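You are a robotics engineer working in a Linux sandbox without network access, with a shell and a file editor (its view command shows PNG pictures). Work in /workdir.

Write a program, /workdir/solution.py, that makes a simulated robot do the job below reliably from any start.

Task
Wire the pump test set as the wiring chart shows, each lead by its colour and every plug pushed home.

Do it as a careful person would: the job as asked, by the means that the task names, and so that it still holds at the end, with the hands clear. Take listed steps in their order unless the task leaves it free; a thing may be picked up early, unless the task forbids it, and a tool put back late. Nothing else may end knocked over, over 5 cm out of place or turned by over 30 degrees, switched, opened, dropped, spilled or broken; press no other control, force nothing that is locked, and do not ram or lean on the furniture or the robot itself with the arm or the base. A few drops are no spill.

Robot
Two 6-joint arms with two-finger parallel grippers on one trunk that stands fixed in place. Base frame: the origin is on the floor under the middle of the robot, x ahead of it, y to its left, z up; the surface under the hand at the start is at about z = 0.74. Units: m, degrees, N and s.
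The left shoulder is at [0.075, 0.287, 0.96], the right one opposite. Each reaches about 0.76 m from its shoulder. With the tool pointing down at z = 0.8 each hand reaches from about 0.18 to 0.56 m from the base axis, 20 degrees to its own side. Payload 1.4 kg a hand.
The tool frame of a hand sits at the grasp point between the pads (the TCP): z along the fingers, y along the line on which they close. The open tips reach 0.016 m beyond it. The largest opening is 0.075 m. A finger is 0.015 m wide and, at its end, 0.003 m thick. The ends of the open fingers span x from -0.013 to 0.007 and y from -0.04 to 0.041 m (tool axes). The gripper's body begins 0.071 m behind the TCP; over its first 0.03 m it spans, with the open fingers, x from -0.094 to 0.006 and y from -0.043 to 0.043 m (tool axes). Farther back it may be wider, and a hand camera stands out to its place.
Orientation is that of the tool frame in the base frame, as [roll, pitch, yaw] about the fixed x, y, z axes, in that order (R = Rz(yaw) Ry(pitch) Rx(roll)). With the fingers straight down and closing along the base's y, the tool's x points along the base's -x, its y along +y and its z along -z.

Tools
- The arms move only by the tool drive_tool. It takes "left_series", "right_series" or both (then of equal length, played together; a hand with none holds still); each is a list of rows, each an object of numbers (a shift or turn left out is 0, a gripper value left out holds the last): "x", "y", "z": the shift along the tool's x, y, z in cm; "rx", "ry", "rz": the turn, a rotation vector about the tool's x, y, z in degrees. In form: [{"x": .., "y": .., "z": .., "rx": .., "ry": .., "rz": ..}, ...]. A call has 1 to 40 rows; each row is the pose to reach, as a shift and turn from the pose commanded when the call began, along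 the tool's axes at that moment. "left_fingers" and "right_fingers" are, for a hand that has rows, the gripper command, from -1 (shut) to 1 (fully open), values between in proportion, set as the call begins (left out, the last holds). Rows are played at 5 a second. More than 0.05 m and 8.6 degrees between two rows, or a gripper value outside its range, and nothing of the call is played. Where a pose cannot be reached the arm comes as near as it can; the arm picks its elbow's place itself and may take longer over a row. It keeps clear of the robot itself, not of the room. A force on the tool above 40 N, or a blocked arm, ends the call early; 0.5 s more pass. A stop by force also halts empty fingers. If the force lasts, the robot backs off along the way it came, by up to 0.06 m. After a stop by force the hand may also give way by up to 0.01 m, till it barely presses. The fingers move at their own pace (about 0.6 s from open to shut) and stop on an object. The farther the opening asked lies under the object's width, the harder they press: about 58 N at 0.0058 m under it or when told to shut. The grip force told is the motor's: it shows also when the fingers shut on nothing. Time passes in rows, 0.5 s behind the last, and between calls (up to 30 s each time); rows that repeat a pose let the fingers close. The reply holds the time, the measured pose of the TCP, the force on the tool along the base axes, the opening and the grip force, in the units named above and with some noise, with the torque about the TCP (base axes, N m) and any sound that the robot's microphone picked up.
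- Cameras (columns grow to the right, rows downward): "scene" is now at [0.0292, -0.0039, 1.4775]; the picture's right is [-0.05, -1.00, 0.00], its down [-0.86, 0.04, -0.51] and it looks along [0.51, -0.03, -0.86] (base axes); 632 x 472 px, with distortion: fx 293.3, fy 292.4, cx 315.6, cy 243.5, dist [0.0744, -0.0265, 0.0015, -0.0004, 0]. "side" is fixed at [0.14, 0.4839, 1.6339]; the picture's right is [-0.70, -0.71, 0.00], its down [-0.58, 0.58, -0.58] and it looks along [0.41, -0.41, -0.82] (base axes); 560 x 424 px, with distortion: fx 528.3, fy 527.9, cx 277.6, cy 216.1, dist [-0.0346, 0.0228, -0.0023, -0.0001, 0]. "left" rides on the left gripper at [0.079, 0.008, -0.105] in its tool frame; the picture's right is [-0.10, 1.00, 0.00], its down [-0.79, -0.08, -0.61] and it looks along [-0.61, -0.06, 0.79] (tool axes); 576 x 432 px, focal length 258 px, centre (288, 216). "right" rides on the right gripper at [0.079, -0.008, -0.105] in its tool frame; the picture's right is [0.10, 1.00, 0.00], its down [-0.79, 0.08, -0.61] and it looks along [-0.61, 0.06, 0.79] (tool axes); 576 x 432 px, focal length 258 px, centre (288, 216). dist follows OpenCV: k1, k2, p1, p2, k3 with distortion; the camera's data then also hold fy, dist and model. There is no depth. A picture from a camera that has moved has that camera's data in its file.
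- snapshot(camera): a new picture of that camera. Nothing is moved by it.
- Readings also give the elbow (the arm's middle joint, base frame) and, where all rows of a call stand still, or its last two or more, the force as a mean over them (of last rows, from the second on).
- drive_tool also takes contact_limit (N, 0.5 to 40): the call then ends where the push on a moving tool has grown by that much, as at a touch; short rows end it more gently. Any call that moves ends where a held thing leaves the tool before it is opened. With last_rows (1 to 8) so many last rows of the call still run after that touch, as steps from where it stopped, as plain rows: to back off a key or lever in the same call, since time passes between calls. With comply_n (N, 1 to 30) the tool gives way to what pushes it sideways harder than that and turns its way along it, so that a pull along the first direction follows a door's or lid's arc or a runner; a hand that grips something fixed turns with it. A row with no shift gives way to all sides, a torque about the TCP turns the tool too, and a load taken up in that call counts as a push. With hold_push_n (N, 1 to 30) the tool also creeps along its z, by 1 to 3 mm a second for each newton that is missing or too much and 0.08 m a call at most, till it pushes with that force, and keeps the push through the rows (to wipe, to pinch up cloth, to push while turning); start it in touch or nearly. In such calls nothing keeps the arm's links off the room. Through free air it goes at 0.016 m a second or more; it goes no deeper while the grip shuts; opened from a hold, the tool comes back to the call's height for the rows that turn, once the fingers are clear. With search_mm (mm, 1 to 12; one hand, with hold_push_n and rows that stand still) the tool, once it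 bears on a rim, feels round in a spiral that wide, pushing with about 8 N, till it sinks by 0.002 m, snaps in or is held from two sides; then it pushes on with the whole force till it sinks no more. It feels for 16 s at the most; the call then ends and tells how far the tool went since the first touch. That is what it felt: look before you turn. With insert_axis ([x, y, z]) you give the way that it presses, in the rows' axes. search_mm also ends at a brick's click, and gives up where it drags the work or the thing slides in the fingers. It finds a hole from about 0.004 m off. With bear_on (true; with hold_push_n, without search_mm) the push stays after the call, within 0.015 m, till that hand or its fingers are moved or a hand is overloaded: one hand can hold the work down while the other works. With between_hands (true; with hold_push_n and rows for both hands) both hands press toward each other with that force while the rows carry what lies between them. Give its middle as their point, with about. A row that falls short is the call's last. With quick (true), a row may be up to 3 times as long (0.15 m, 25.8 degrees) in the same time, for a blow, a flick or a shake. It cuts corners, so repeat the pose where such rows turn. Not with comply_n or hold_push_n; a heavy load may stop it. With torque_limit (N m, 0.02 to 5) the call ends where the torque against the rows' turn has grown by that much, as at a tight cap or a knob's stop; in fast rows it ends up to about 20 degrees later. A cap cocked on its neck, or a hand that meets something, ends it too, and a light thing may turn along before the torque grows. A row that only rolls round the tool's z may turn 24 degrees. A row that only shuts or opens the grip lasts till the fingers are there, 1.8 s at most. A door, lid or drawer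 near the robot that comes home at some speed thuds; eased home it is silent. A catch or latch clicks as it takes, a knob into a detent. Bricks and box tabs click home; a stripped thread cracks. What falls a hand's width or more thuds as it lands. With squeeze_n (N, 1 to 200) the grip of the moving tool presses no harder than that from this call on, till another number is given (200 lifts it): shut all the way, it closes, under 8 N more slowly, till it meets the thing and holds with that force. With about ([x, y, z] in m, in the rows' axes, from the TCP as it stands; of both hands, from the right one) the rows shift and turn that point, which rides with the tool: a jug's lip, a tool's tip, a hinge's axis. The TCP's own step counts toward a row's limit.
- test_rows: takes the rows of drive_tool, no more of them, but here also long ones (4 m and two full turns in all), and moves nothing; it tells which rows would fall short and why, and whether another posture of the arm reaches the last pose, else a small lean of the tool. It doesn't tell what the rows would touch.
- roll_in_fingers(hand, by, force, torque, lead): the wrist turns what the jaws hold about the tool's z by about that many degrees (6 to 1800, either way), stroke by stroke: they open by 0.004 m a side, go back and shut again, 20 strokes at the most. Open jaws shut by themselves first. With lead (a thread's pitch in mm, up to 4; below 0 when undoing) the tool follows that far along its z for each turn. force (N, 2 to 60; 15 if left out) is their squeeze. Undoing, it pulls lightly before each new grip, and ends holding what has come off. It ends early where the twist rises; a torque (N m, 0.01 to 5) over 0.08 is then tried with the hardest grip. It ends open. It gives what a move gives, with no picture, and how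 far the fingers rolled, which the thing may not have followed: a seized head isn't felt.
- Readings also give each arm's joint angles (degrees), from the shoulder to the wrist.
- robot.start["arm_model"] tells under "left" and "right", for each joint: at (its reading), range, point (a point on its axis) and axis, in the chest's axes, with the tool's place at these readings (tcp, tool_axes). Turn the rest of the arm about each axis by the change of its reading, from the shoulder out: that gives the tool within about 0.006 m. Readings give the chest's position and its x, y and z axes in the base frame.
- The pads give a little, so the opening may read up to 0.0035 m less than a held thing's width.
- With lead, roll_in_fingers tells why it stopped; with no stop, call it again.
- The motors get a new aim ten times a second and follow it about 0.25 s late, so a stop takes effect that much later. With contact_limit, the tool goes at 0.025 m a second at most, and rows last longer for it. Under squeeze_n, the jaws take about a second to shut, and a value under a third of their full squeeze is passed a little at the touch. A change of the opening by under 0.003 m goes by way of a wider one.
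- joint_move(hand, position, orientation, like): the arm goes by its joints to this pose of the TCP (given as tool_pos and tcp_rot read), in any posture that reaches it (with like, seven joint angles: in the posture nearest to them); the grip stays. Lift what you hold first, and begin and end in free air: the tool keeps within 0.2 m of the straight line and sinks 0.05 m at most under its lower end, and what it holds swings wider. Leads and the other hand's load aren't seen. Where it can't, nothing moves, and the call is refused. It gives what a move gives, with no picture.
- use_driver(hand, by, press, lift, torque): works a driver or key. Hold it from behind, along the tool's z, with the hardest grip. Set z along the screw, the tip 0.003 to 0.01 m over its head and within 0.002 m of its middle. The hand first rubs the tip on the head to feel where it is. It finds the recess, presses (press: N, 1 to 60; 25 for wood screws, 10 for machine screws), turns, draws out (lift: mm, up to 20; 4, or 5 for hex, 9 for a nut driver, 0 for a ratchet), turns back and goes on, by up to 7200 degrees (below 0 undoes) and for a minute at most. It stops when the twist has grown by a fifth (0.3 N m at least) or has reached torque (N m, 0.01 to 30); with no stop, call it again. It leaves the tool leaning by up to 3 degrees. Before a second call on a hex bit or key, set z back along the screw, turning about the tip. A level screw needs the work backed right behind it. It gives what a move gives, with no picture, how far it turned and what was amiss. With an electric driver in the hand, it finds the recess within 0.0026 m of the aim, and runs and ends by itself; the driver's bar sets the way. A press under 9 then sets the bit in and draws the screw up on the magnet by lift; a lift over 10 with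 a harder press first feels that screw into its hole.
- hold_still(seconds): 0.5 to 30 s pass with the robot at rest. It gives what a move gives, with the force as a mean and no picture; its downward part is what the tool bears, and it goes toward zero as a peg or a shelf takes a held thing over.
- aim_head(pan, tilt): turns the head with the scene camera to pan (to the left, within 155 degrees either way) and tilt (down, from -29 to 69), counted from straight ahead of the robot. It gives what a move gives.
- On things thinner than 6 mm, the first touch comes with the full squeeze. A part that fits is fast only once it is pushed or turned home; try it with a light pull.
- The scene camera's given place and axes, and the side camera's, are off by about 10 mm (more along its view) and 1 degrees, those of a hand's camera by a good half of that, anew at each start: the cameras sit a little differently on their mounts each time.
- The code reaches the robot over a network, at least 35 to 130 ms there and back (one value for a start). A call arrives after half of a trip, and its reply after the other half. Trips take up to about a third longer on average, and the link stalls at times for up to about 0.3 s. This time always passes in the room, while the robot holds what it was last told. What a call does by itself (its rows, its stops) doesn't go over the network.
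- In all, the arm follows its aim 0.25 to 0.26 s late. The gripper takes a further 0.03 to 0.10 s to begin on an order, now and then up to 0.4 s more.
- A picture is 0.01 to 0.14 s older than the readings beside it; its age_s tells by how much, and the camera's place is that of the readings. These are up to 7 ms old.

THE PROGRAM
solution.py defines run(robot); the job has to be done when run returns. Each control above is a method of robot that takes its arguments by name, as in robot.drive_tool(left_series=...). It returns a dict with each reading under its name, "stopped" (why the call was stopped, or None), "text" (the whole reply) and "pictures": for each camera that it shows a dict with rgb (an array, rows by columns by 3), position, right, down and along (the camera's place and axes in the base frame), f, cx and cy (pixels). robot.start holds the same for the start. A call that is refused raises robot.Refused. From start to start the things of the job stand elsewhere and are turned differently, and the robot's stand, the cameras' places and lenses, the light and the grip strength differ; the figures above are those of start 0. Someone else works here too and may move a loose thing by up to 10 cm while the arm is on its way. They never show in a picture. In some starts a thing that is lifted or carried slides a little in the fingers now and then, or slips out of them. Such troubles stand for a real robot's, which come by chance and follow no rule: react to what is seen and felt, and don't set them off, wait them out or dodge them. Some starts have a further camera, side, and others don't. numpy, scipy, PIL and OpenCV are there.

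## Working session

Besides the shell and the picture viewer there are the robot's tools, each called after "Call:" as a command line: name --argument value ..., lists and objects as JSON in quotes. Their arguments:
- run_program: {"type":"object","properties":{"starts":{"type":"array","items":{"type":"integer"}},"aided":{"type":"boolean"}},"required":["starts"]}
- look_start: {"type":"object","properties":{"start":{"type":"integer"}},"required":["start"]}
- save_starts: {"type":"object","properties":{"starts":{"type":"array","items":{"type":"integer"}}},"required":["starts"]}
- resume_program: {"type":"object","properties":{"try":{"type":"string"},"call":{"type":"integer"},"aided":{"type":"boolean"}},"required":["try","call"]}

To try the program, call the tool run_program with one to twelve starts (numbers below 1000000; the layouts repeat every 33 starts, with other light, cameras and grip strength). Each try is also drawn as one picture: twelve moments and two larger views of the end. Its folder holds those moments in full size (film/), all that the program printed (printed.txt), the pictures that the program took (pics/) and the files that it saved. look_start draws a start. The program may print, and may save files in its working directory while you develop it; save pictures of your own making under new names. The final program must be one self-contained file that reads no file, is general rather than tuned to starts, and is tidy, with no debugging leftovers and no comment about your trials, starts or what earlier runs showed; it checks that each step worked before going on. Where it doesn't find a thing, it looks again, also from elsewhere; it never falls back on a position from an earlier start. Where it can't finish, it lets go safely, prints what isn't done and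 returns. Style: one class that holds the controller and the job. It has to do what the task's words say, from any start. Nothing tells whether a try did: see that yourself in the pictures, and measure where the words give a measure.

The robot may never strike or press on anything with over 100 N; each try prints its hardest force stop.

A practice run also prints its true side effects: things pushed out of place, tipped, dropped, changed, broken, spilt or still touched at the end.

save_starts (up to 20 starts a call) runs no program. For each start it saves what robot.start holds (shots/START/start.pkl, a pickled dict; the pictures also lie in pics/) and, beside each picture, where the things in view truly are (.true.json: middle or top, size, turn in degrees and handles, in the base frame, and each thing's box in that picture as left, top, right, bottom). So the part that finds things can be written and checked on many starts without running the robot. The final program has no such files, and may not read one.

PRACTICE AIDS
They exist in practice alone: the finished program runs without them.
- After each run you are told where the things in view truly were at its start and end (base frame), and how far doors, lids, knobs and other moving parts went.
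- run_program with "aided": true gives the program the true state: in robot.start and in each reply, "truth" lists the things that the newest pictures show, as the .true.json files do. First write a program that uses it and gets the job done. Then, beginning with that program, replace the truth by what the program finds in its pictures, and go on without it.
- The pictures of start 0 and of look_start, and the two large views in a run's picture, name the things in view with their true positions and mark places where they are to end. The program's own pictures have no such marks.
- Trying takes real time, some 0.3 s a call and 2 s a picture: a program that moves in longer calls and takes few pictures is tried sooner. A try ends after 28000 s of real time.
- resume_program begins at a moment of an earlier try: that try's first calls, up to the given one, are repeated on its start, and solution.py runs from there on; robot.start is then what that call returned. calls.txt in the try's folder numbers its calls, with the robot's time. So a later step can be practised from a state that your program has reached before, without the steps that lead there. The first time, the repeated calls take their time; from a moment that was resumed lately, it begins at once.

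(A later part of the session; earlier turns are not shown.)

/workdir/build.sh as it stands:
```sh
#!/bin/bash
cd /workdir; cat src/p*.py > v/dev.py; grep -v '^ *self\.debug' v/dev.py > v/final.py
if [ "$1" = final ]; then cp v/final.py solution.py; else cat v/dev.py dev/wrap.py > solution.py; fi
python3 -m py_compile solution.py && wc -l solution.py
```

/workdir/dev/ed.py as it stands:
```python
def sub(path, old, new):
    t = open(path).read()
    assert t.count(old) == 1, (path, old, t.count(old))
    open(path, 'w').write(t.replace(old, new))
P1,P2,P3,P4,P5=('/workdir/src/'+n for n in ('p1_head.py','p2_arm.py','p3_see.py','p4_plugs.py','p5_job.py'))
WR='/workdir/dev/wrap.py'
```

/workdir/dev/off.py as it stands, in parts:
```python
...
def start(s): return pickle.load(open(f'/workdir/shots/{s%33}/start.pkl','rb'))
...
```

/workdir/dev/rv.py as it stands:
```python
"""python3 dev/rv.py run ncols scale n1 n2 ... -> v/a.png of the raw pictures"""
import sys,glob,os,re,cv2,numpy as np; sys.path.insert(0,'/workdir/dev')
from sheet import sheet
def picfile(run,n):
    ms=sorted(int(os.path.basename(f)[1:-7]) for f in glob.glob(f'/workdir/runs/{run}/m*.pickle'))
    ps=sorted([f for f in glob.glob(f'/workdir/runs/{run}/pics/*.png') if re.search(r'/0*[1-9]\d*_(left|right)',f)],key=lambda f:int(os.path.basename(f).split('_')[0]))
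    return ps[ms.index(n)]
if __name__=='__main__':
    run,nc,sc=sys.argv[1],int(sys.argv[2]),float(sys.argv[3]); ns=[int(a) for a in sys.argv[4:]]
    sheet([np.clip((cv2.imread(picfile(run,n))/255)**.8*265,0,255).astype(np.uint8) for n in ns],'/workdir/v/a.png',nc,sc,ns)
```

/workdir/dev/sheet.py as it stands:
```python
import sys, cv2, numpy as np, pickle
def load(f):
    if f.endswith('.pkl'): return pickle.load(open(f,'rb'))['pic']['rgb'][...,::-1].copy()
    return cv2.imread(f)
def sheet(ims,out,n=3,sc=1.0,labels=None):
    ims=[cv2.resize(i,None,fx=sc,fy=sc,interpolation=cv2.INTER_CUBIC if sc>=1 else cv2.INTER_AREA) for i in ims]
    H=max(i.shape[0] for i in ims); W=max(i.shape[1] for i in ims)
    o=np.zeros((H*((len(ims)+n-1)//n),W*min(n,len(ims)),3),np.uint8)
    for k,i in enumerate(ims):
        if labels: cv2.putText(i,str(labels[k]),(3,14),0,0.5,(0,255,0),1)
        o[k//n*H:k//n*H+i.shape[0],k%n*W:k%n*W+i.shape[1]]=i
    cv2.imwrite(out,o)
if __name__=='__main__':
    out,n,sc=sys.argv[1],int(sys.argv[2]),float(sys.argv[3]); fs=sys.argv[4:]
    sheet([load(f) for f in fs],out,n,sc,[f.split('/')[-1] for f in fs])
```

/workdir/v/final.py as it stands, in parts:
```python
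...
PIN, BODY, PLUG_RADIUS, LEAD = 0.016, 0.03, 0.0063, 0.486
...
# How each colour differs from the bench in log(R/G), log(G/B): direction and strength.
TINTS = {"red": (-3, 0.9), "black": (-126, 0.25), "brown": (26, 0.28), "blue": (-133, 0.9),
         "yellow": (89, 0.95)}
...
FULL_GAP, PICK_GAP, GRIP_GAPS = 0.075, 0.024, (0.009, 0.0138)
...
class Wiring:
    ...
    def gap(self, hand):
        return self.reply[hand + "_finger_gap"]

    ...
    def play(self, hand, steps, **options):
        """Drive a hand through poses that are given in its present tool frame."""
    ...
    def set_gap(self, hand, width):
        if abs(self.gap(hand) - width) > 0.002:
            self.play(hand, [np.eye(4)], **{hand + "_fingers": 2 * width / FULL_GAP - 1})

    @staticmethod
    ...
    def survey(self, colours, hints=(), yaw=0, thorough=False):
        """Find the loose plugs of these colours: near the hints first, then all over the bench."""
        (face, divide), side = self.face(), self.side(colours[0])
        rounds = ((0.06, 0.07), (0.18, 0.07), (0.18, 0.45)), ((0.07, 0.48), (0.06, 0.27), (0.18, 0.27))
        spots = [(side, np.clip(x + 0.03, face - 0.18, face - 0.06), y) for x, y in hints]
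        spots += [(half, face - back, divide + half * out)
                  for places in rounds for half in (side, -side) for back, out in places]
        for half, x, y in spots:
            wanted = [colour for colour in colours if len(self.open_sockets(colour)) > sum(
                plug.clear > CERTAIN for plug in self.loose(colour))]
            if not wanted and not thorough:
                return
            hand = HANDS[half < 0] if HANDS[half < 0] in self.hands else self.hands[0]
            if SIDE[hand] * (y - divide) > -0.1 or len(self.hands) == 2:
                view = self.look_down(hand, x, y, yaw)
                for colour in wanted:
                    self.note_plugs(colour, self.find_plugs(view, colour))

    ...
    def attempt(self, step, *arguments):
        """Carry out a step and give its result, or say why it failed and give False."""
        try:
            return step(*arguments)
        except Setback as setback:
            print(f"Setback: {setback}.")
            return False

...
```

View /workdir/runs/039_start256/film/06_529s.png

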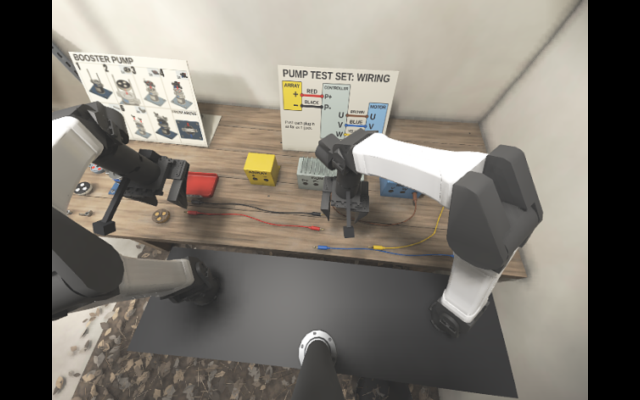

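```bash
cd /workdir; grep "Setback" runs/03[1349]_*/log.txt | sed 's/.*Setback: //' | sed 's/row [0-9]*/row N/; s/left\|right/H/g; s/red\|black\|brown\|blue\|yellow/C/' | cut -c1-120 | sort | uniq -c | sort -rn; ls -d runs/03[1349]_* | wc -l; grep -B3 "met something\|held back" runs/03[1349]_*/log.txt | cut -c1-230; grep -c thud runs/03[1349]_*/log.txt | grep -v ':0'
```

```text
     69 the C plug is not as planned
     19 the C plug did not go into its socket.
     15 the H hand was held back.
     11 the fingers did not come down beside the C plug.
      8 the fingers did not close on the C plug alone.
      5 the H hand met something (stopped in row N (H hand): the held thing H the tool; the commanded pose is now the measuC one
      5 the ARRAY panel was not recognised.
      3 there is no place to lay the plug down.
      2 the H hand met something (stopped in row N (H hand): the force on the tool passed its limit at 40 N (the readings are fr
      2 the H hand met something (stopped in row N (H hand): the arm was blocked; the commanded pose is now the measuC one).
      2 the H hand did not get down to the bench.
      1 the C plug slipped out of the fingers.
48
runs/031_start16/log.txt-1156 t2248      depth pull 9.9 [-2.9] [9.7, -1.0, 0.8] [(0.497, 0.1, 0.785, 91)]
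runs/031_start16/log.txt-1157 t2249      !!  pop [-0.3, 1.2, 0.3]
runs/031_start16/log.txt-1157 t2249      depth pull -62.7 [-38.8] [-0.3, 1.2, 0.3] [(0.422, 0.11, 0.755, 76)]
runs/031_start16/log.txt:1166 t2258   >> Setback: the left hand was held back.
--
runs/031_start17/log.txt-692 t1201      depth pull 10.6 [-1.6] [7.9, -1.4, 0.0] [(0.448, -0.091, 0.785, 91)]
runs/031_start17/log.txt-693 t1202      !!  pop [-0.9, -0.3, 1.3]
runs/031_start17/log.txt-693 t1202      depth pull -57.4 [-21.7] [-0.9, -0.3, 1.3] [(0.374, -0.094, 0.771, 80)]
runs/031_start17/log.txt:701 t1210   >> Setback: the left hand was held back.
--
runs/031_start18/log.txt-581 t1222 JOB ('black', 1) [351.8 694.0 746.2 y175.3 p0.0] ARRA _ left lay turn=180 tilt=10 lean=0 roll=0 cost=32
runs/031_start18/log.txt-584 t1230      see 584 [354.5 694.7 744.0 y176.7 p-1.4] in tool [ 9.9 15.2 90.1] 0.17 0.49
runs/031_start18/log.txt-585 t1236      !! stopped in row 2 (left hand): the force on the tool passed its limit a None [0.3, 1.2, 1.0]
runs/031_start18/log.txt:585 t1236   >> Setback: the left hand met something (stopped in row 2 (left hand): the force on the tool passed its limit at 40 N (the readings are from after the stop); the commanded pose is now the measu
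--
runs/031_start18/log.txt-655 t1335 DROP black
runs/031_start18/log.txt-663 t1343      text ["left hand out of reach, approached as far as the arm can: row 2 (row 2: the arm would meet the robot's body; short by 0.025 m and 4.0 degrees)"]
runs/031_start18/log.txt-664 t1344      text ["left hand out of reach, approached as far as the arm can: row 1 (row 1: the arm would meet the robot's body; short by 0.029 m and 4.0 degrees)"]
runs/031_start18/log.txt:665 t1345   >> Setback: the left hand was held back.
--
runs/031_start19/log.txt-1165 t2164      depth pull -66.2 [-30.8] [-8.8, 11.5, 0.4] [(0.418, -0.136, 0.76, 80)]
runs/031_start19/log.txt-1171 t2170      text ["left hand out of reach, approached as far as the arm can: row 2 (row 2: the arm can't take that pose from this posture; short by 0.02 m and 2.0 degree"]
runs/031_start19/log.txt-1172 t2172      text ["left hand out of reach, approached as far as the arm can: row 1 (row 1: the arm can't take that pose from this posture; short by 0.026 m and 3.0 degre"]
runs/031_start19/log.txt:1173 t2173   >> Setback: the left hand was held back.
--
runs/031_start19/log.txt-1669 t3039      see 1669 [397.1 -111.0 731.0 y11.3 p-5.4] in tool [49.1 12.9 78.7] 0.38 0.61
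runs/031_start19/log.txt-1672 t3046      see 1672 [398.8 -94.7 729.0 y6.1 p-0.9] in tool [-7.3 16.4 47.4] 0.34 0.37
runs/031_start19/log.txt-1675 t3050      !! stopped in row 2 (right hand): the force on the tool passed its limit  None [-2.7, -3.2, 3.6]
runs/031_start19/log.txt:1675 t3050   >> Setback: the right hand met something (stopped in row 2 (right hand): the force on the tool passed its limit at 40 N (the readings are from after the stop); the commanded pose is now the me
--
runs/031_start19/log.txt-1949 t3581      depth pull -62.4 [-20.9] [3.6, -7.7, 1.4] [(0.418, -0.145, 0.769, 81)]
runs/031_start19/log.txt-1954 t3586      text ["left hand out of reach, approached as far as the arm can: row 2 (row 2: the arm can't take that pose from this posture; short by 0.011 m and 1.0 degre"]
runs/031_start19/log.txt-1955 t3586      text ["left hand out of reach, approached as far as the arm can: row 1 (row 1: the arm can't take that pose from this posture; short by 0.02 m and 2.0 degree"]
runs/031_start19/log.txt:1956 t3588   >> Setback: the left hand was held back.
--
runs/031_start19/log.txt-2023 t3758      text ["right hand out of reach, approached as far as the arm can: row 1 (row 1: the arm would meet the robot's body; short by 0.019 m and 1.0 degrees)"]
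runs/031_start19/log.txt-2024 t3758      see 2024 [223.0 9.2 760.2 y76.4 p-1.1] in tool [-29.6  59.7 102.4] 0.35 -0.02
runs/031_start19/log.txt-2025 t3762      text ["right hand out of reach, approached as far as the arm can: row 1 (row 1: the arm would meet the robot's body; short by 0.03 m and 1.0 degrees)"]
runs/031_start19/log.txt:2026 t3763   >> Setback: the right hand was held back.
--
runs/031_start19/log.txt-2054 t3818 survey 28
runs/031_start19/log.txt-2055 t3818 JOB ('yellow', 0) [247.9 -44.4 746.3 y61.5 p0.0] CONT W right direct turn=-15 tilt=37 lean=0 roll=0 cost=11
runs/031_start19/log.txt-2058 t3827      text ["right hand out of reach, approached as far as the arm can: row 6 (row 6: the arm would meet the robot's body; short by 0.018 m and 3.0 degrees)"]
runs/031_start19/log.txt:2059 t3830   >> Setback: the right hand was held back.
--
runs/031_start21/log.txt-460 t946      landed [ 2.3 -1.2  0.9] shift [-0.6  1.9] tips 0.7414 [-3.2, -0.4, 7.6]
runs/031_start21/log.txt-461 t948      gap 0.0117 56.5
runs/031_start21/log.txt-465 t951      !! stopped in row 2 (left hand): the held thing left the tool; the comman None [-4.7, 1.6, 0.7]
runs/031_start21/log.txt:465 t951   >> Setback: the left hand met something (stopped in row 2 (left hand): the held thing left the tool; the commanded pose is now the measured one).
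--
runs/031_start22/log.txt-469 t886   >> Setback: the blue plug is not as planned
runs/031_start22/log.txt-470 t887   done 6
runs/031_start22/log.txt-472 t892      !! stopped in row 14 (right hand): the arm was blocked; the commanded pos None [0.8, 0.3, 0.5]
runs/031_start22/log.txt:472 t892   >> Setback: the right hand met something (stopped in row 14 (right hand): the arm was blocked; the commanded pose is now the measured one).
--
runs/031_start25/log.txt-447 t836      see 447 [355.3 -207.0 744.5 y88.7 p0.2] in tool [-22.3   0.3  30.6] 0.53 0.93
runs/031_start25/log.txt-447 t836      landed [-1.  -0.3  1.1] shift [-0.6  0.1] tips 0.7412 [-2.3, -0.8, 7.4]
runs/031_start25/log.txt-448 t838      gap 0.0119 52.2
runs/031_start25/log.txt:455 t845   >> Setback: the right hand was held back.
--
runs/033_start29/log.txt-233 t341      landed [3.8 1.3 0.4] shift [-0.1 -1.1] tips 0.7456 [-2.3, 0.0, 5.1]
runs/033_start29/log.txt-234 t343      gap 0.0118 52.5
runs/033_start29/log.txt-236 t345      !! stopped in row 1 (right hand): the held thing left the tool; the comma None [0.2, -0.4, 2.4]
runs/033_start29/log.txt:236 t345   >> Setback: the right hand met something (stopped in row 1 (right hand): the held thing left the tool; the commanded pose is now the measured one).
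--
runs/033_start30/log.txt-252 t368      see 252 [342.3 450.4 748.5 y90.9 p-1.3] in tool [-17.4   0.   25.1] 0.70 0.85
runs/033_start30/log.txt-252 t368      landed [ 1.3 -1.1 -0.3] shift [-0.7  0.8] tips 0.7428 [0.4, -0.9, 4.8]
runs/033_start30/log.txt-253 t370      gap 0.0116 50.9
runs/033_start30/log.txt:258 t374   >> Setback: the left hand was held back.
--
runs/034_start70/log.txt-243 t359      landed [3.3 1.6 4.7] shift [ 0.2 -1.3] tips 0.7458 [-4.5, 0.5, 4.9]
runs/034_start70/log.txt-244 t360      gap 0.0115 53.4
runs/034_start70/log.txt-249 t365      !! stopped in row 3 (right hand): the held thing left the tool; the comma None [0.7, 0.1, -1.6]
runs/034_start70/log.txt:249 t365   >> Setback: the right hand met something (stopped in row 3 (right hand): the held thing left the tool; the commanded pose is now the measured one).
--
runs/034_start85/log.txt-395 t612      landed [ 0.6  1.8 -0.1] shift [-0.7 -0.6] tips 0.7418 [-1.4, 2.0, 5.9]
runs/034_start85/log.txt-396 t613      gap 0.0119 49.9
runs/034_start85/log.txt-398 t615      !! stopped in row 1 (right hand): the held thing left the tool; the comma None [-0.8, -0.6, 0.7]
runs/034_start85/log.txt:398 t615   >> Setback: the right hand met something (stopped in row 1 (right hand): the held thing left the tool; the commanded pose is now the measured one).
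--
runs/039_start207/log.txt-393 t551      settle 6 53.0 [ 2.1 -2.3  2. ]
runs/039_start207/log.txt-394 t551      see 394 [324.6 -417.2 745.6 y-13.4 p0.9] in tool [ 8.3  9.1 91.2] 0.55 1.00 brown
runs/039_start207/log.txt-395 t552      text ["right hand out of reach, approached as far as the arm can: row 1 (row 1: the arm would meet the robot's body; short by 0.011 m and 0.0 degrees)"]
runs/039_start207/log.txt:396 t554   >> Setback: the right hand was held back.
--
runs/039_start207/log.txt-398 t555      text ["right hand out of reach, approached as far as the arm can: row 3 (row 3: the arm would meet the robot's body; short by 0.005 m and 1.0 degrees)"]
runs/039_start207/log.txt-399 t555      see 399 [329.7 -421.4 741.6 y-12.2 p0.3] in tool [16.1  4.1 95.7] 0.65 0.97 brown
runs/039_start207/log.txt-400 t557      text ["right hand out of reach, approached as far as the arm can: row 1 (row 1: the arm would meet the robot's body; short by 0.012 m and 0.0 degrees)"]
runs/039_start207/log.txt:401 t558   >> Setback: the right hand was held back.
--
runs/039_start207/log.txt-403 t560      text ["right hand out of reach, approached as far as the arm can: row 5 (row 5: the arm would meet the robot's body; short by 0.011 m and 5.0 degrees)"]
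runs/039_start207/log.txt-404 t560      see 404 [324.5 -417.1 745.6 y-14.2 p1.4] in tool [22.1 -1.2 90.7] 0.58 0.98 brown
runs/039_start207/log.txt-405 t561      text ["right hand out of reach, approached as far as the arm can: row 1 (row 1: the arm would meet the robot's body; short by 0.012 m and 1.0 degrees)"]
runs/039_start207/log.txt:406 t562   >> Setback: the right hand was held back.
--
runs/039_start207/log.txt-408 t564      text ["right hand out of reach, approached as far as the arm can: row 3 (row 3: the arm would meet the robot's body; short by 0.008 m and 1.0 degrees)"]
runs/039_start207/log.txt-409 t564      see 409 [324.1 -417.4 746.0 y-14.0 p1.1] in tool [24.1  2.5 92. ] 0.55 0.99 brown
runs/039_start207/log.txt-410 t565      text ["right hand out of reach, approached as far as the arm can: row 1 (row 1: the arm would meet the robot's body; short by 0.012 m and 0.0 degrees)"]
runs/039_start207/log.txt:411 t566   >> Setback: the right hand was held back.
--
runs/039_start207/log.txt-540 t731      see 540 [288.1 -354.9 748.6 y-94.6 p-0.7] in tool [-16.9   1.9  24. ] 0.60 0.83 yellow
runs/039_start207/log.txt-540 t731      landed [ 0.7 -1.4 -0.3] shift [ 0. -1.] tips 0.7421 [-1.4, -0.1, 5.3]
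runs/039_start207/log.txt-541 t732      gap 0.012 52.8
runs/039_start207/log.txt:547 t739   >> Setback: the right hand was held back.
--
runs/039_start207/log.txt-627 t840      see 627 [330.5 -10.7 742.8 y114.2 p-8.4] in tool [-16.1  -1.3  31.2] 0.56 0.83 yellow
runs/039_start207/log.txt-627 t840      landed [1.4 1.2 2.5] shift [-0.8 -0. ] tips 0.7431 [-1.2, -1.6, 5.4]
runs/039_start207/log.txt-628 t842      gap 0.0115 53.1
runs/039_start207/log.txt:638 t853   >> Setback: the right hand was held back.
--
runs/039_start256/log.txt-398 t516   >> Setback: the yellow plug is not as planned
runs/039_start256/log.txt-399 t517   done 2
runs/039_start256/log.txt-401 t521      !! stopped in row 11 (right hand): the arm was blocked; the commanded pos None [0.4, 0.4, 0.6]
runs/039_start256/log.txt:401 t521   >> Setback: the right hand met something (stopped in row 11 (right hand): the arm was blocked; the commanded pose is now the measured one).
--
runs/039_start85/log.txt-192 t248      landed [1.8 1.7 1.9] shift [ 0.4 -0.9] tips 0.7423 [-2.4, 0.0, 4.8]
runs/039_start85/log.txt-193 t250      gap 0.0121 50.5
runs/039_start85/log.txt-195 t252      !! stopped in row 1 (right hand): the held thing left the tool; the comma None [-0.3, -0.6, -1.1]
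runs/039_start85/log.txt:195 t252   >> Setback: the right hand met something (stopped in row 1 (right hand): the held thing left the tool; the commanded pose is now the measured one).
runs/031_start16/log.txt:3
runs/031_start17/log.txt:3
runs/031_start19/log.txt:1
runs/039_start256/log.txt:1
```

```bash
cd /workdir; python3 - <<'E'
import pickle,glob,numpy as np
np.set_printoptions(precision=3,suppress=True)
for run,ns in (('039_start256',(396,398,402,404)),('031_start22',range(462,478))):
    for n in ns:
        try: d=pickle.load(open(f'runs/{run}/m{n:03d}.pickle','rb'))
        except: continue
        r=d['read']; print(run,n,d['hand'],r['right_tool_pos'],r['right_tcp_rot'],r['right_elbow'],r['right_joint angles'], r['left_tool_pos'])
E
grep "boxes" runs/039_start256/log.txt runs/031_start22/log.txt; awk '$1>=455 && $1<=480' runs/031_start22/log.txt | cut -c1-200;  awk '$1>=393 && $1<=409' runs/039_start256/log.txt | cut -c1-200; ls runs/039_start256/pics | sed -n '1,400p' | tr '\n' ' ' | cut -c1-2500
```

```text
039_start256 402 right [0.3724, -0.539, 0.8588] [177.1, 1.7, 141.2] [0.2053, -0.4158, 1.166] [-38.7, 39.0, 0.0, 79.6, 59.7, 87.1, 0.1] [0.2489, 0.4167, 0.9613]
039_start256 404 right [0.401, -0.1738, 0.89] [-178.6, -0.5, 179.8] [0.2141, -0.2444, 1.1789] [18.6, 32.7, 0.0, 83.1, 65.2, 91.2, 18.8] [0.2488, 0.4167, 0.9613]
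031_start22 466 right [0.3471, -0.5769, 0.8267] [172.0, 36.9, 57.5] [0.177, -0.3835, 1.1964] [-34.9, 27.3, 0.0, 109.4, 31.5, 126.1, 81.0] [0.2493, 0.4273, 0.9614]
031_start22 468 right [0.3427, -0.5903, 0.8028] [171.9, 37.2, 56.6] [0.1855, -0.3936, 1.1859] [-36.9, 31.1, 0.0, 110.1, 26.1, 126.0, 79.6] [0.2493, 0.4273, 0.9614]
031_start22 473 right [0.3243, -0.5578, 0.8657] [179.8, 8.5, 128.3] [0.1565, -0.395, 1.1972] [-44.7, 26.9, 0.0, 96.6, 47.9, 90.9, 6.9] [0.2493, 0.4273, 0.9614]
031_start22 475 right [0.3233, -0.1326, 0.8965] [177.6, 5.4, 179.6] [0.1307, -0.2593, 1.216] [28.8, 14.2, 0.0, 107.2, 52.7, 90.6, 29.0] [0.2493, 0.4273, 0.9614]
runs/039_start256/log.txt: 10 t20 boxes [ 0.4656  0.2709  0.0022  0.4664  0.0103  0.005   0.4682 -0.259   0.0036] [['*', '_'], ['P+', 'P-', 'U', 'V', 'W'], ['V', 'W', 'U']]
runs/031_start22/log.txt: 10 t37 boxes [ 0.4561  0.2642 -0.0099  0.4478  0.0038 -0.0158  0.442  -0.2639 -0.0116] [['*', '_'], ['P+', 'P-', 'U', 'V', 'W'], ['V', 'W', 'U']]
456 t855      see 456 [415.6 -268.6 784.8 y-2.0 p-1.9] in tool [-22.    0.   29.6] 0.41 0.00
456 t855      pan 456 [440.4 -273.2 786.5 y-2.4 p-0.3] in tool [-43.1  -3.9  43.1] 0.99
456 t855      depth grip 4.2 [-0.7] [-2.3, -0.6, 1.6] [(0.42, -0.256, 0.784, 89)]
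458 t858      depth before -5.1 [ 0.2 -1.1] [0.7, 0.9, 0.7] [(0.426, -0.26, 0.784, 91)]
459 t862      depth felt 15.3 [0.6 0.1] [-3.7, -0.5, 0.1] [(0.446, -0.26, 0.784, 92)]
460 t866      !!  snap [0.3, -1.4, -3.1]
460 t866      depth 24 16.2 [0.6] [0.3, -1.4, -3.1] [(0.448, -0.26, 0.784, 92)]
461 t869      depth 20 16.8 [-0.6] [-3.5, 0.1, 5.7] [(0.448, -0.26, 0.784, 92)]
463 t872   done 6
464 t872 JOB ('blue', 1) [299.6 -608.4 747.7 y-118.3 p-0.0] MOTO V right direct turn=0 tilt=37 lean=0 roll=0 cost=0
466 t876      see 466 [308.1 -623.2 754.3 y-92.9 p0.8] in tool [-0.1 15.3 84.2] 0.30 0.03
468 t881      see 468 [307.6 -620.1 750.9 y-93.1 p-1.0] in tool [ 1.3 12.3 57.7] 0.29 0.02
469 t886   >> Setback: the blue plug is not as planned
470 t887   done 6
472 t892      !! stopped in row 14 (right hand): the arm was blocked; the commanded pos None [0.8, 0.3, 0.5]
472 t892   >> Setback: the right hand met something (stopped in row 14 (right hand): the arm was blocked; the commanded pose is now the measured one).
475 t897 survey 5 blue[254 -55 y121]1.63 blue[467 -465 y-88]1.59
476 t897 JOB ('red', 0) [266.7 31.8 746.5 y-96.8 p-0.0] CONT P+ left direct turn=0 tilt=37 lean=0 roll=0 cost=0
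479 t907      see 479 [263.2 28.3 748.5 y-95.4 p-0.2] in tool [ 4.6 -1.7 85.8] 0.62 1.00
393 t510 JOB ('yellow', 1) [436.6 -622.8 744.4 y-81.1 p-0.0] MOTO W right direct turn=0 tilt=37 lean=0 roll=0 cost=0
395 t513      see 395 [429.0 -624.6 744.0 y-77.8 p0.8] in tool [12.9 -7.8 86.5] 0.33 0.01 brown
397 t515      see 397 [428.9 -626.3 742.9 y-78.6 p1.6] in tool [ 5.4 -4.4 60.1] 0.29 0.00 brown
398 t516   >> Setback: the yellow plug is not as planned
399 t517   done 2
401 t521      !! stopped in row 11 (right hand): the arm was blocked; the commanded pos None [0.4, 0.4, 0.6]
401 t521   >> Setback: the right hand met something (stopped in row 11 (right hand): the arm was blocked; the commanded pose is now the measured one).
408 t528 survey 9 yellow[258 -160 y95]1.58 yellow[558 -488 y-27]1.54
409 t528 JOB ('black', 0) [361.8 30.7 742.6 y-89.9 p-0.0] CONT P- left direct turn=0 tilt=37 lean=0 roll=0 cost=0
000_left.json 000_left.png 000_right.json 000_right.png 000_scene.json 000_scene.png 000_side.json 000_side.png 004_left.json 004_left.png 006_left.json 006_left.png 010_right.json 010_right.png 013_right.json 013_right.png 017_left.json 017_left.png 019_left.json 019_left.png 022_left.json 022_left.png 026_right.json 026_right.png 028_right.json 028_right.png 031_right.json 031_right.png 034_left.json 034_left.png 037_left.json 037_left.png 039_left.json 039_left.png 043_right.json 043_right.png 045_right.json 045_right.png 047_right.json 047_right.png 048_scene.json 048_scene.png 051_right.json 051_right.png 054_right.json 054_right.png 062_right.json 062_right.png 080_right.json 080_right.png 082_right.json 082_right.png 083_scene.json 083_scene.png 088_left.json 088_left.png 090_left.json 090_left.png 094_left.json 094_left.png 112_left.json 112_left.png 114_left.json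 114_left.png 115_scene.json 115_scene.png 118_left.json 118_left.png 120_left.json 120_left.png 128_left.json 128_left.png 148_left.json 148_left.png 151_left.json 151_left.png 152_scene.json 152_scene.png 156_right.json 156_right.png 159_right.json 159_right.png 163_right.json 163_right.png 171_right.json 171_right.png 178_right.json 178_right.png 181_right.json 181_right.png 182_scene.json 182_scene.png 185_right.json 185_right.png 187_right.json 187_right.png 194_right.json 194_right.png 202_right.json 202_right.png 223_right.json 223_right.png 225_right.json 225_right.png 226_scene.json 226_scene.png 229_right.json 229_right.png 231_right.json 231_right.png 236_right.json 236_right.png 239_right.json 239_right.png 241_right.json 241_right.png 243_right.json 243_right.png 245_right.json 245_right.png 248_left.json 248_left.png 251_left.json 251_left.png 253_left.json 253_left.png 256_right.json 256_right.png 258_right.json 258_right.png 260_right.json 260_right.png 264_left.json 264_left.png 266_left.json 266_left.png 268_left.json 268_left.png 270_left.json 270_left.png 272_left.json 272_left.png 275_left.json 275_left.png 278_right.json 278_right.png 280_right.json 280_right.png 282_right.json 282_right.png 286_left.json 286_left.png 288_left.json 288_left.png 290_left.json 290_left.png 293_right.json 293_right.png 295_right.json 295_right.png 297_right.json 297_right.png 298_scene.json 298_scene.png 301_right.json 301_right.png 303_right.json 303_right.png 309_right.json 309_right.png 319_right.json 319_right.png 323_right.json 323_right.png 332_right.json 332_right.png 341_right.js
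```

```bash
cd /workdir/dev; python3 rv.py 039_start256 3 0.8 395 402 406; cat ../shots/256/pics/*scene.true.json 2>/dev/null | head -c 1500; ls ../shots/256 ../shots/256/pics
```

```text
{"time_s": 0.0, "things": [{"name": "blue patch lead", "centre": [0.238, -0.068, 0.743], "corners": [[0.236, -0.267, 0.746], [0.236, -0.267, 0.746], [0.239, 0.132, 0.746], [0.239, 0.132, 0.746]], "top_z": 0.746, "box": [279, 285, 417, 302]}, {"name": "blue plug", "centre": [0.239, 0.16, 0.746], "size": [0.014, 0.014, 0.058], "yaw": 0.0, "tilt": 90, "foot_top_z": [0.737, 0.756], "box": [259, 282, 279, 288]}, {"name": "blue plug", "centre": [0.236, -0.295, 0.746], "size": [0.014, 0.014, 0.058], "yaw": 0.0, "tilt": 90, "foot_top_z": [0.737, 0.756], "box": [417, 299, 439, 306]}, {"name": "red patch lead", "centre": [0.314, 0.128, 0.743], "corners": [[0.291, -0.07, 0.746], [0.338, 0.327, 0.746], [0.338, 0.327, 0.746], [0.291, -0.07, 0.746]], "top_z": 0.746, "box": [222, 249, 348, 276]}, {"name": "red plug", "centre": [0.341, 0.355, 0.746], "size": [0.014, 0.014, 0.058], "yaw": -7.0, "tilt": 90, "foot_top_z": [0.737, 0.756], "box": [204, 245, 223, 251]}, {"name": "red plug", "centre": [0.288, -0.098, 0.746], "size": [0.014, 0.014, 0.058], "yaw": -7.0, "tilt": 90, "foot_top_z": [0.737, 0.756], "box": [348, 274, 367, 280]}, {"name": "yellow patch lead", "centre": [0.411, -0.121, 0.744], "corners": [[0.405, -0.32, 0.746], [0.405, -0.32, 0.746], [0.395, 0.075, 0.747], [0.395, 0.075, 0.747]], "top_z": 0.747, "box": [304, 235, 429, 250]}, {"name": "yellow plug", "centre": [0.389, 0.102, 0.747], "size": [0.014, 0.014, 0.058], "yaw": 11.0, "tilt": 89, "foot_top_z": [0.737, 0.756], "box": [../shots/256:
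pics
start.pkl

../shots/256/pics:
000_left.json
000_left.png
000_left.true.json
000_right.json
000_right.png
000_right.true.json
000_scene.json
000_scene.png
000_scene.true.json
000_side.json
000_side.png
000_side.true.json
```

View /workdir/v/a.png

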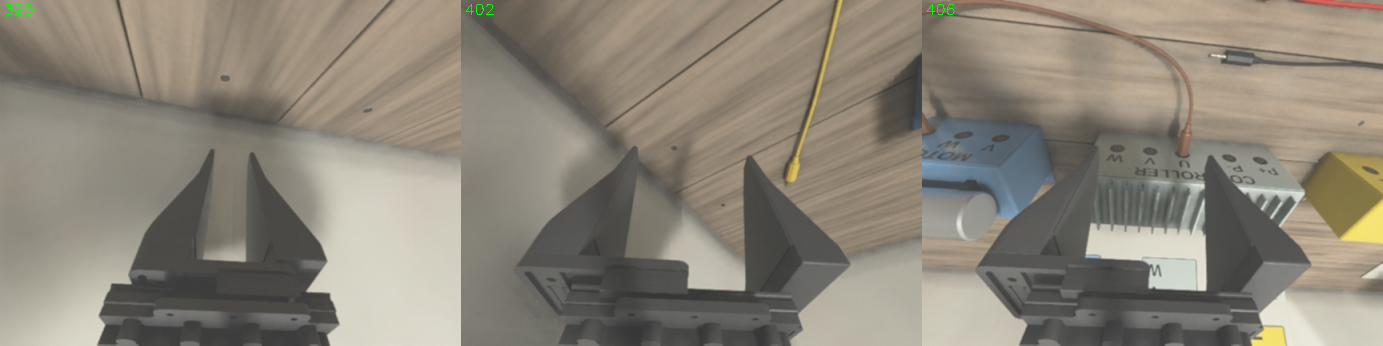

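```bash
cd /workdir/dev; python3 - <<'E'
from ed import *
sub(P1,'"brown": (26, 0.28)','"brown": (10, 0.24)')
sub(P2,'''        if abs(self.gap(hand) - width) > 0.002:
            self.play(hand, [np.eye(4)], **{hand + "_fingers": 2 * width / FULL_GAP - 1})
''','''        """Open or shut the fingers, again if a stop has halted them."""
        for _ in range(3):
            if abs(self.gap(hand) - width) > 0.002:
                self.play(hand, [np.eye(4)], **{hand + "_fingers": 2 * width / FULL_GAP - 1})
            if not self.reply.get("stopped"):
                return
''')
sub(P5,'''        spots = [(side, np.clip(x + 0.03, face - 0.18, face - 0.06), y) for x, y in hints]
''','''        spots = [(side, face + np.clip(x + 0.03 - face, -0.18, -0.06), divide + np.clip(y - divide, -LEAD, LEAD))
                 for x, y in hints]
''')
sub(P5,'''        spots = [(side, face + np.clip(x + 0.03 - face, -0.18, -0.06), divide + np.clip(y - divide, -LEAD, LEAD))
                 for x, y in hints]
''','''        low, high = (face - 0.18, divide - LEAD), (face - 0.06, divide + LEAD)
        spots = [(side, *np.clip((x + 0.03, y), low, high)) for x, y in hints]
''')
sub(P5,'''        except Setback as setback:
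''','''        except (Setback, np.linalg.LinAlgError) as setback:
''')
E
cd ..; ./build.sh; awk 'length>110' v/final.py; grep -n debug v/final.py; python3 - <<'E'
import pickle
s=pickle.load(open('/workdir/shots/256/start.pkl','rb')); print([k for k in s])
E
```

```text
1611 solution.py
['stopped', 'text', 'time_s', 'left_tool_pos', 'left_tcp_rot', 'left_force', 'left_wrist_torque', 'left_finger_gap', 'left_finger_force', 'left_joint angles', 'left_elbow', 'right_tool_pos', 'right_tcp_rot', 'right_force', 'right_wrist_torque', 'right_finger_gap', 'right_finger_force', 'right_joint angles', 'right_elbow', 'chest position', 'chest axes', 'head pan, tilt', 'pictures', 'arm_model']
```

```bash
cd /workdir; sed -i 's/self.reply.get("stopped")/self.reply["stopped"]/' src/p2_arm.py; ./build.sh; cp -r src old/src_040
```

```text
1611 solution.py
```

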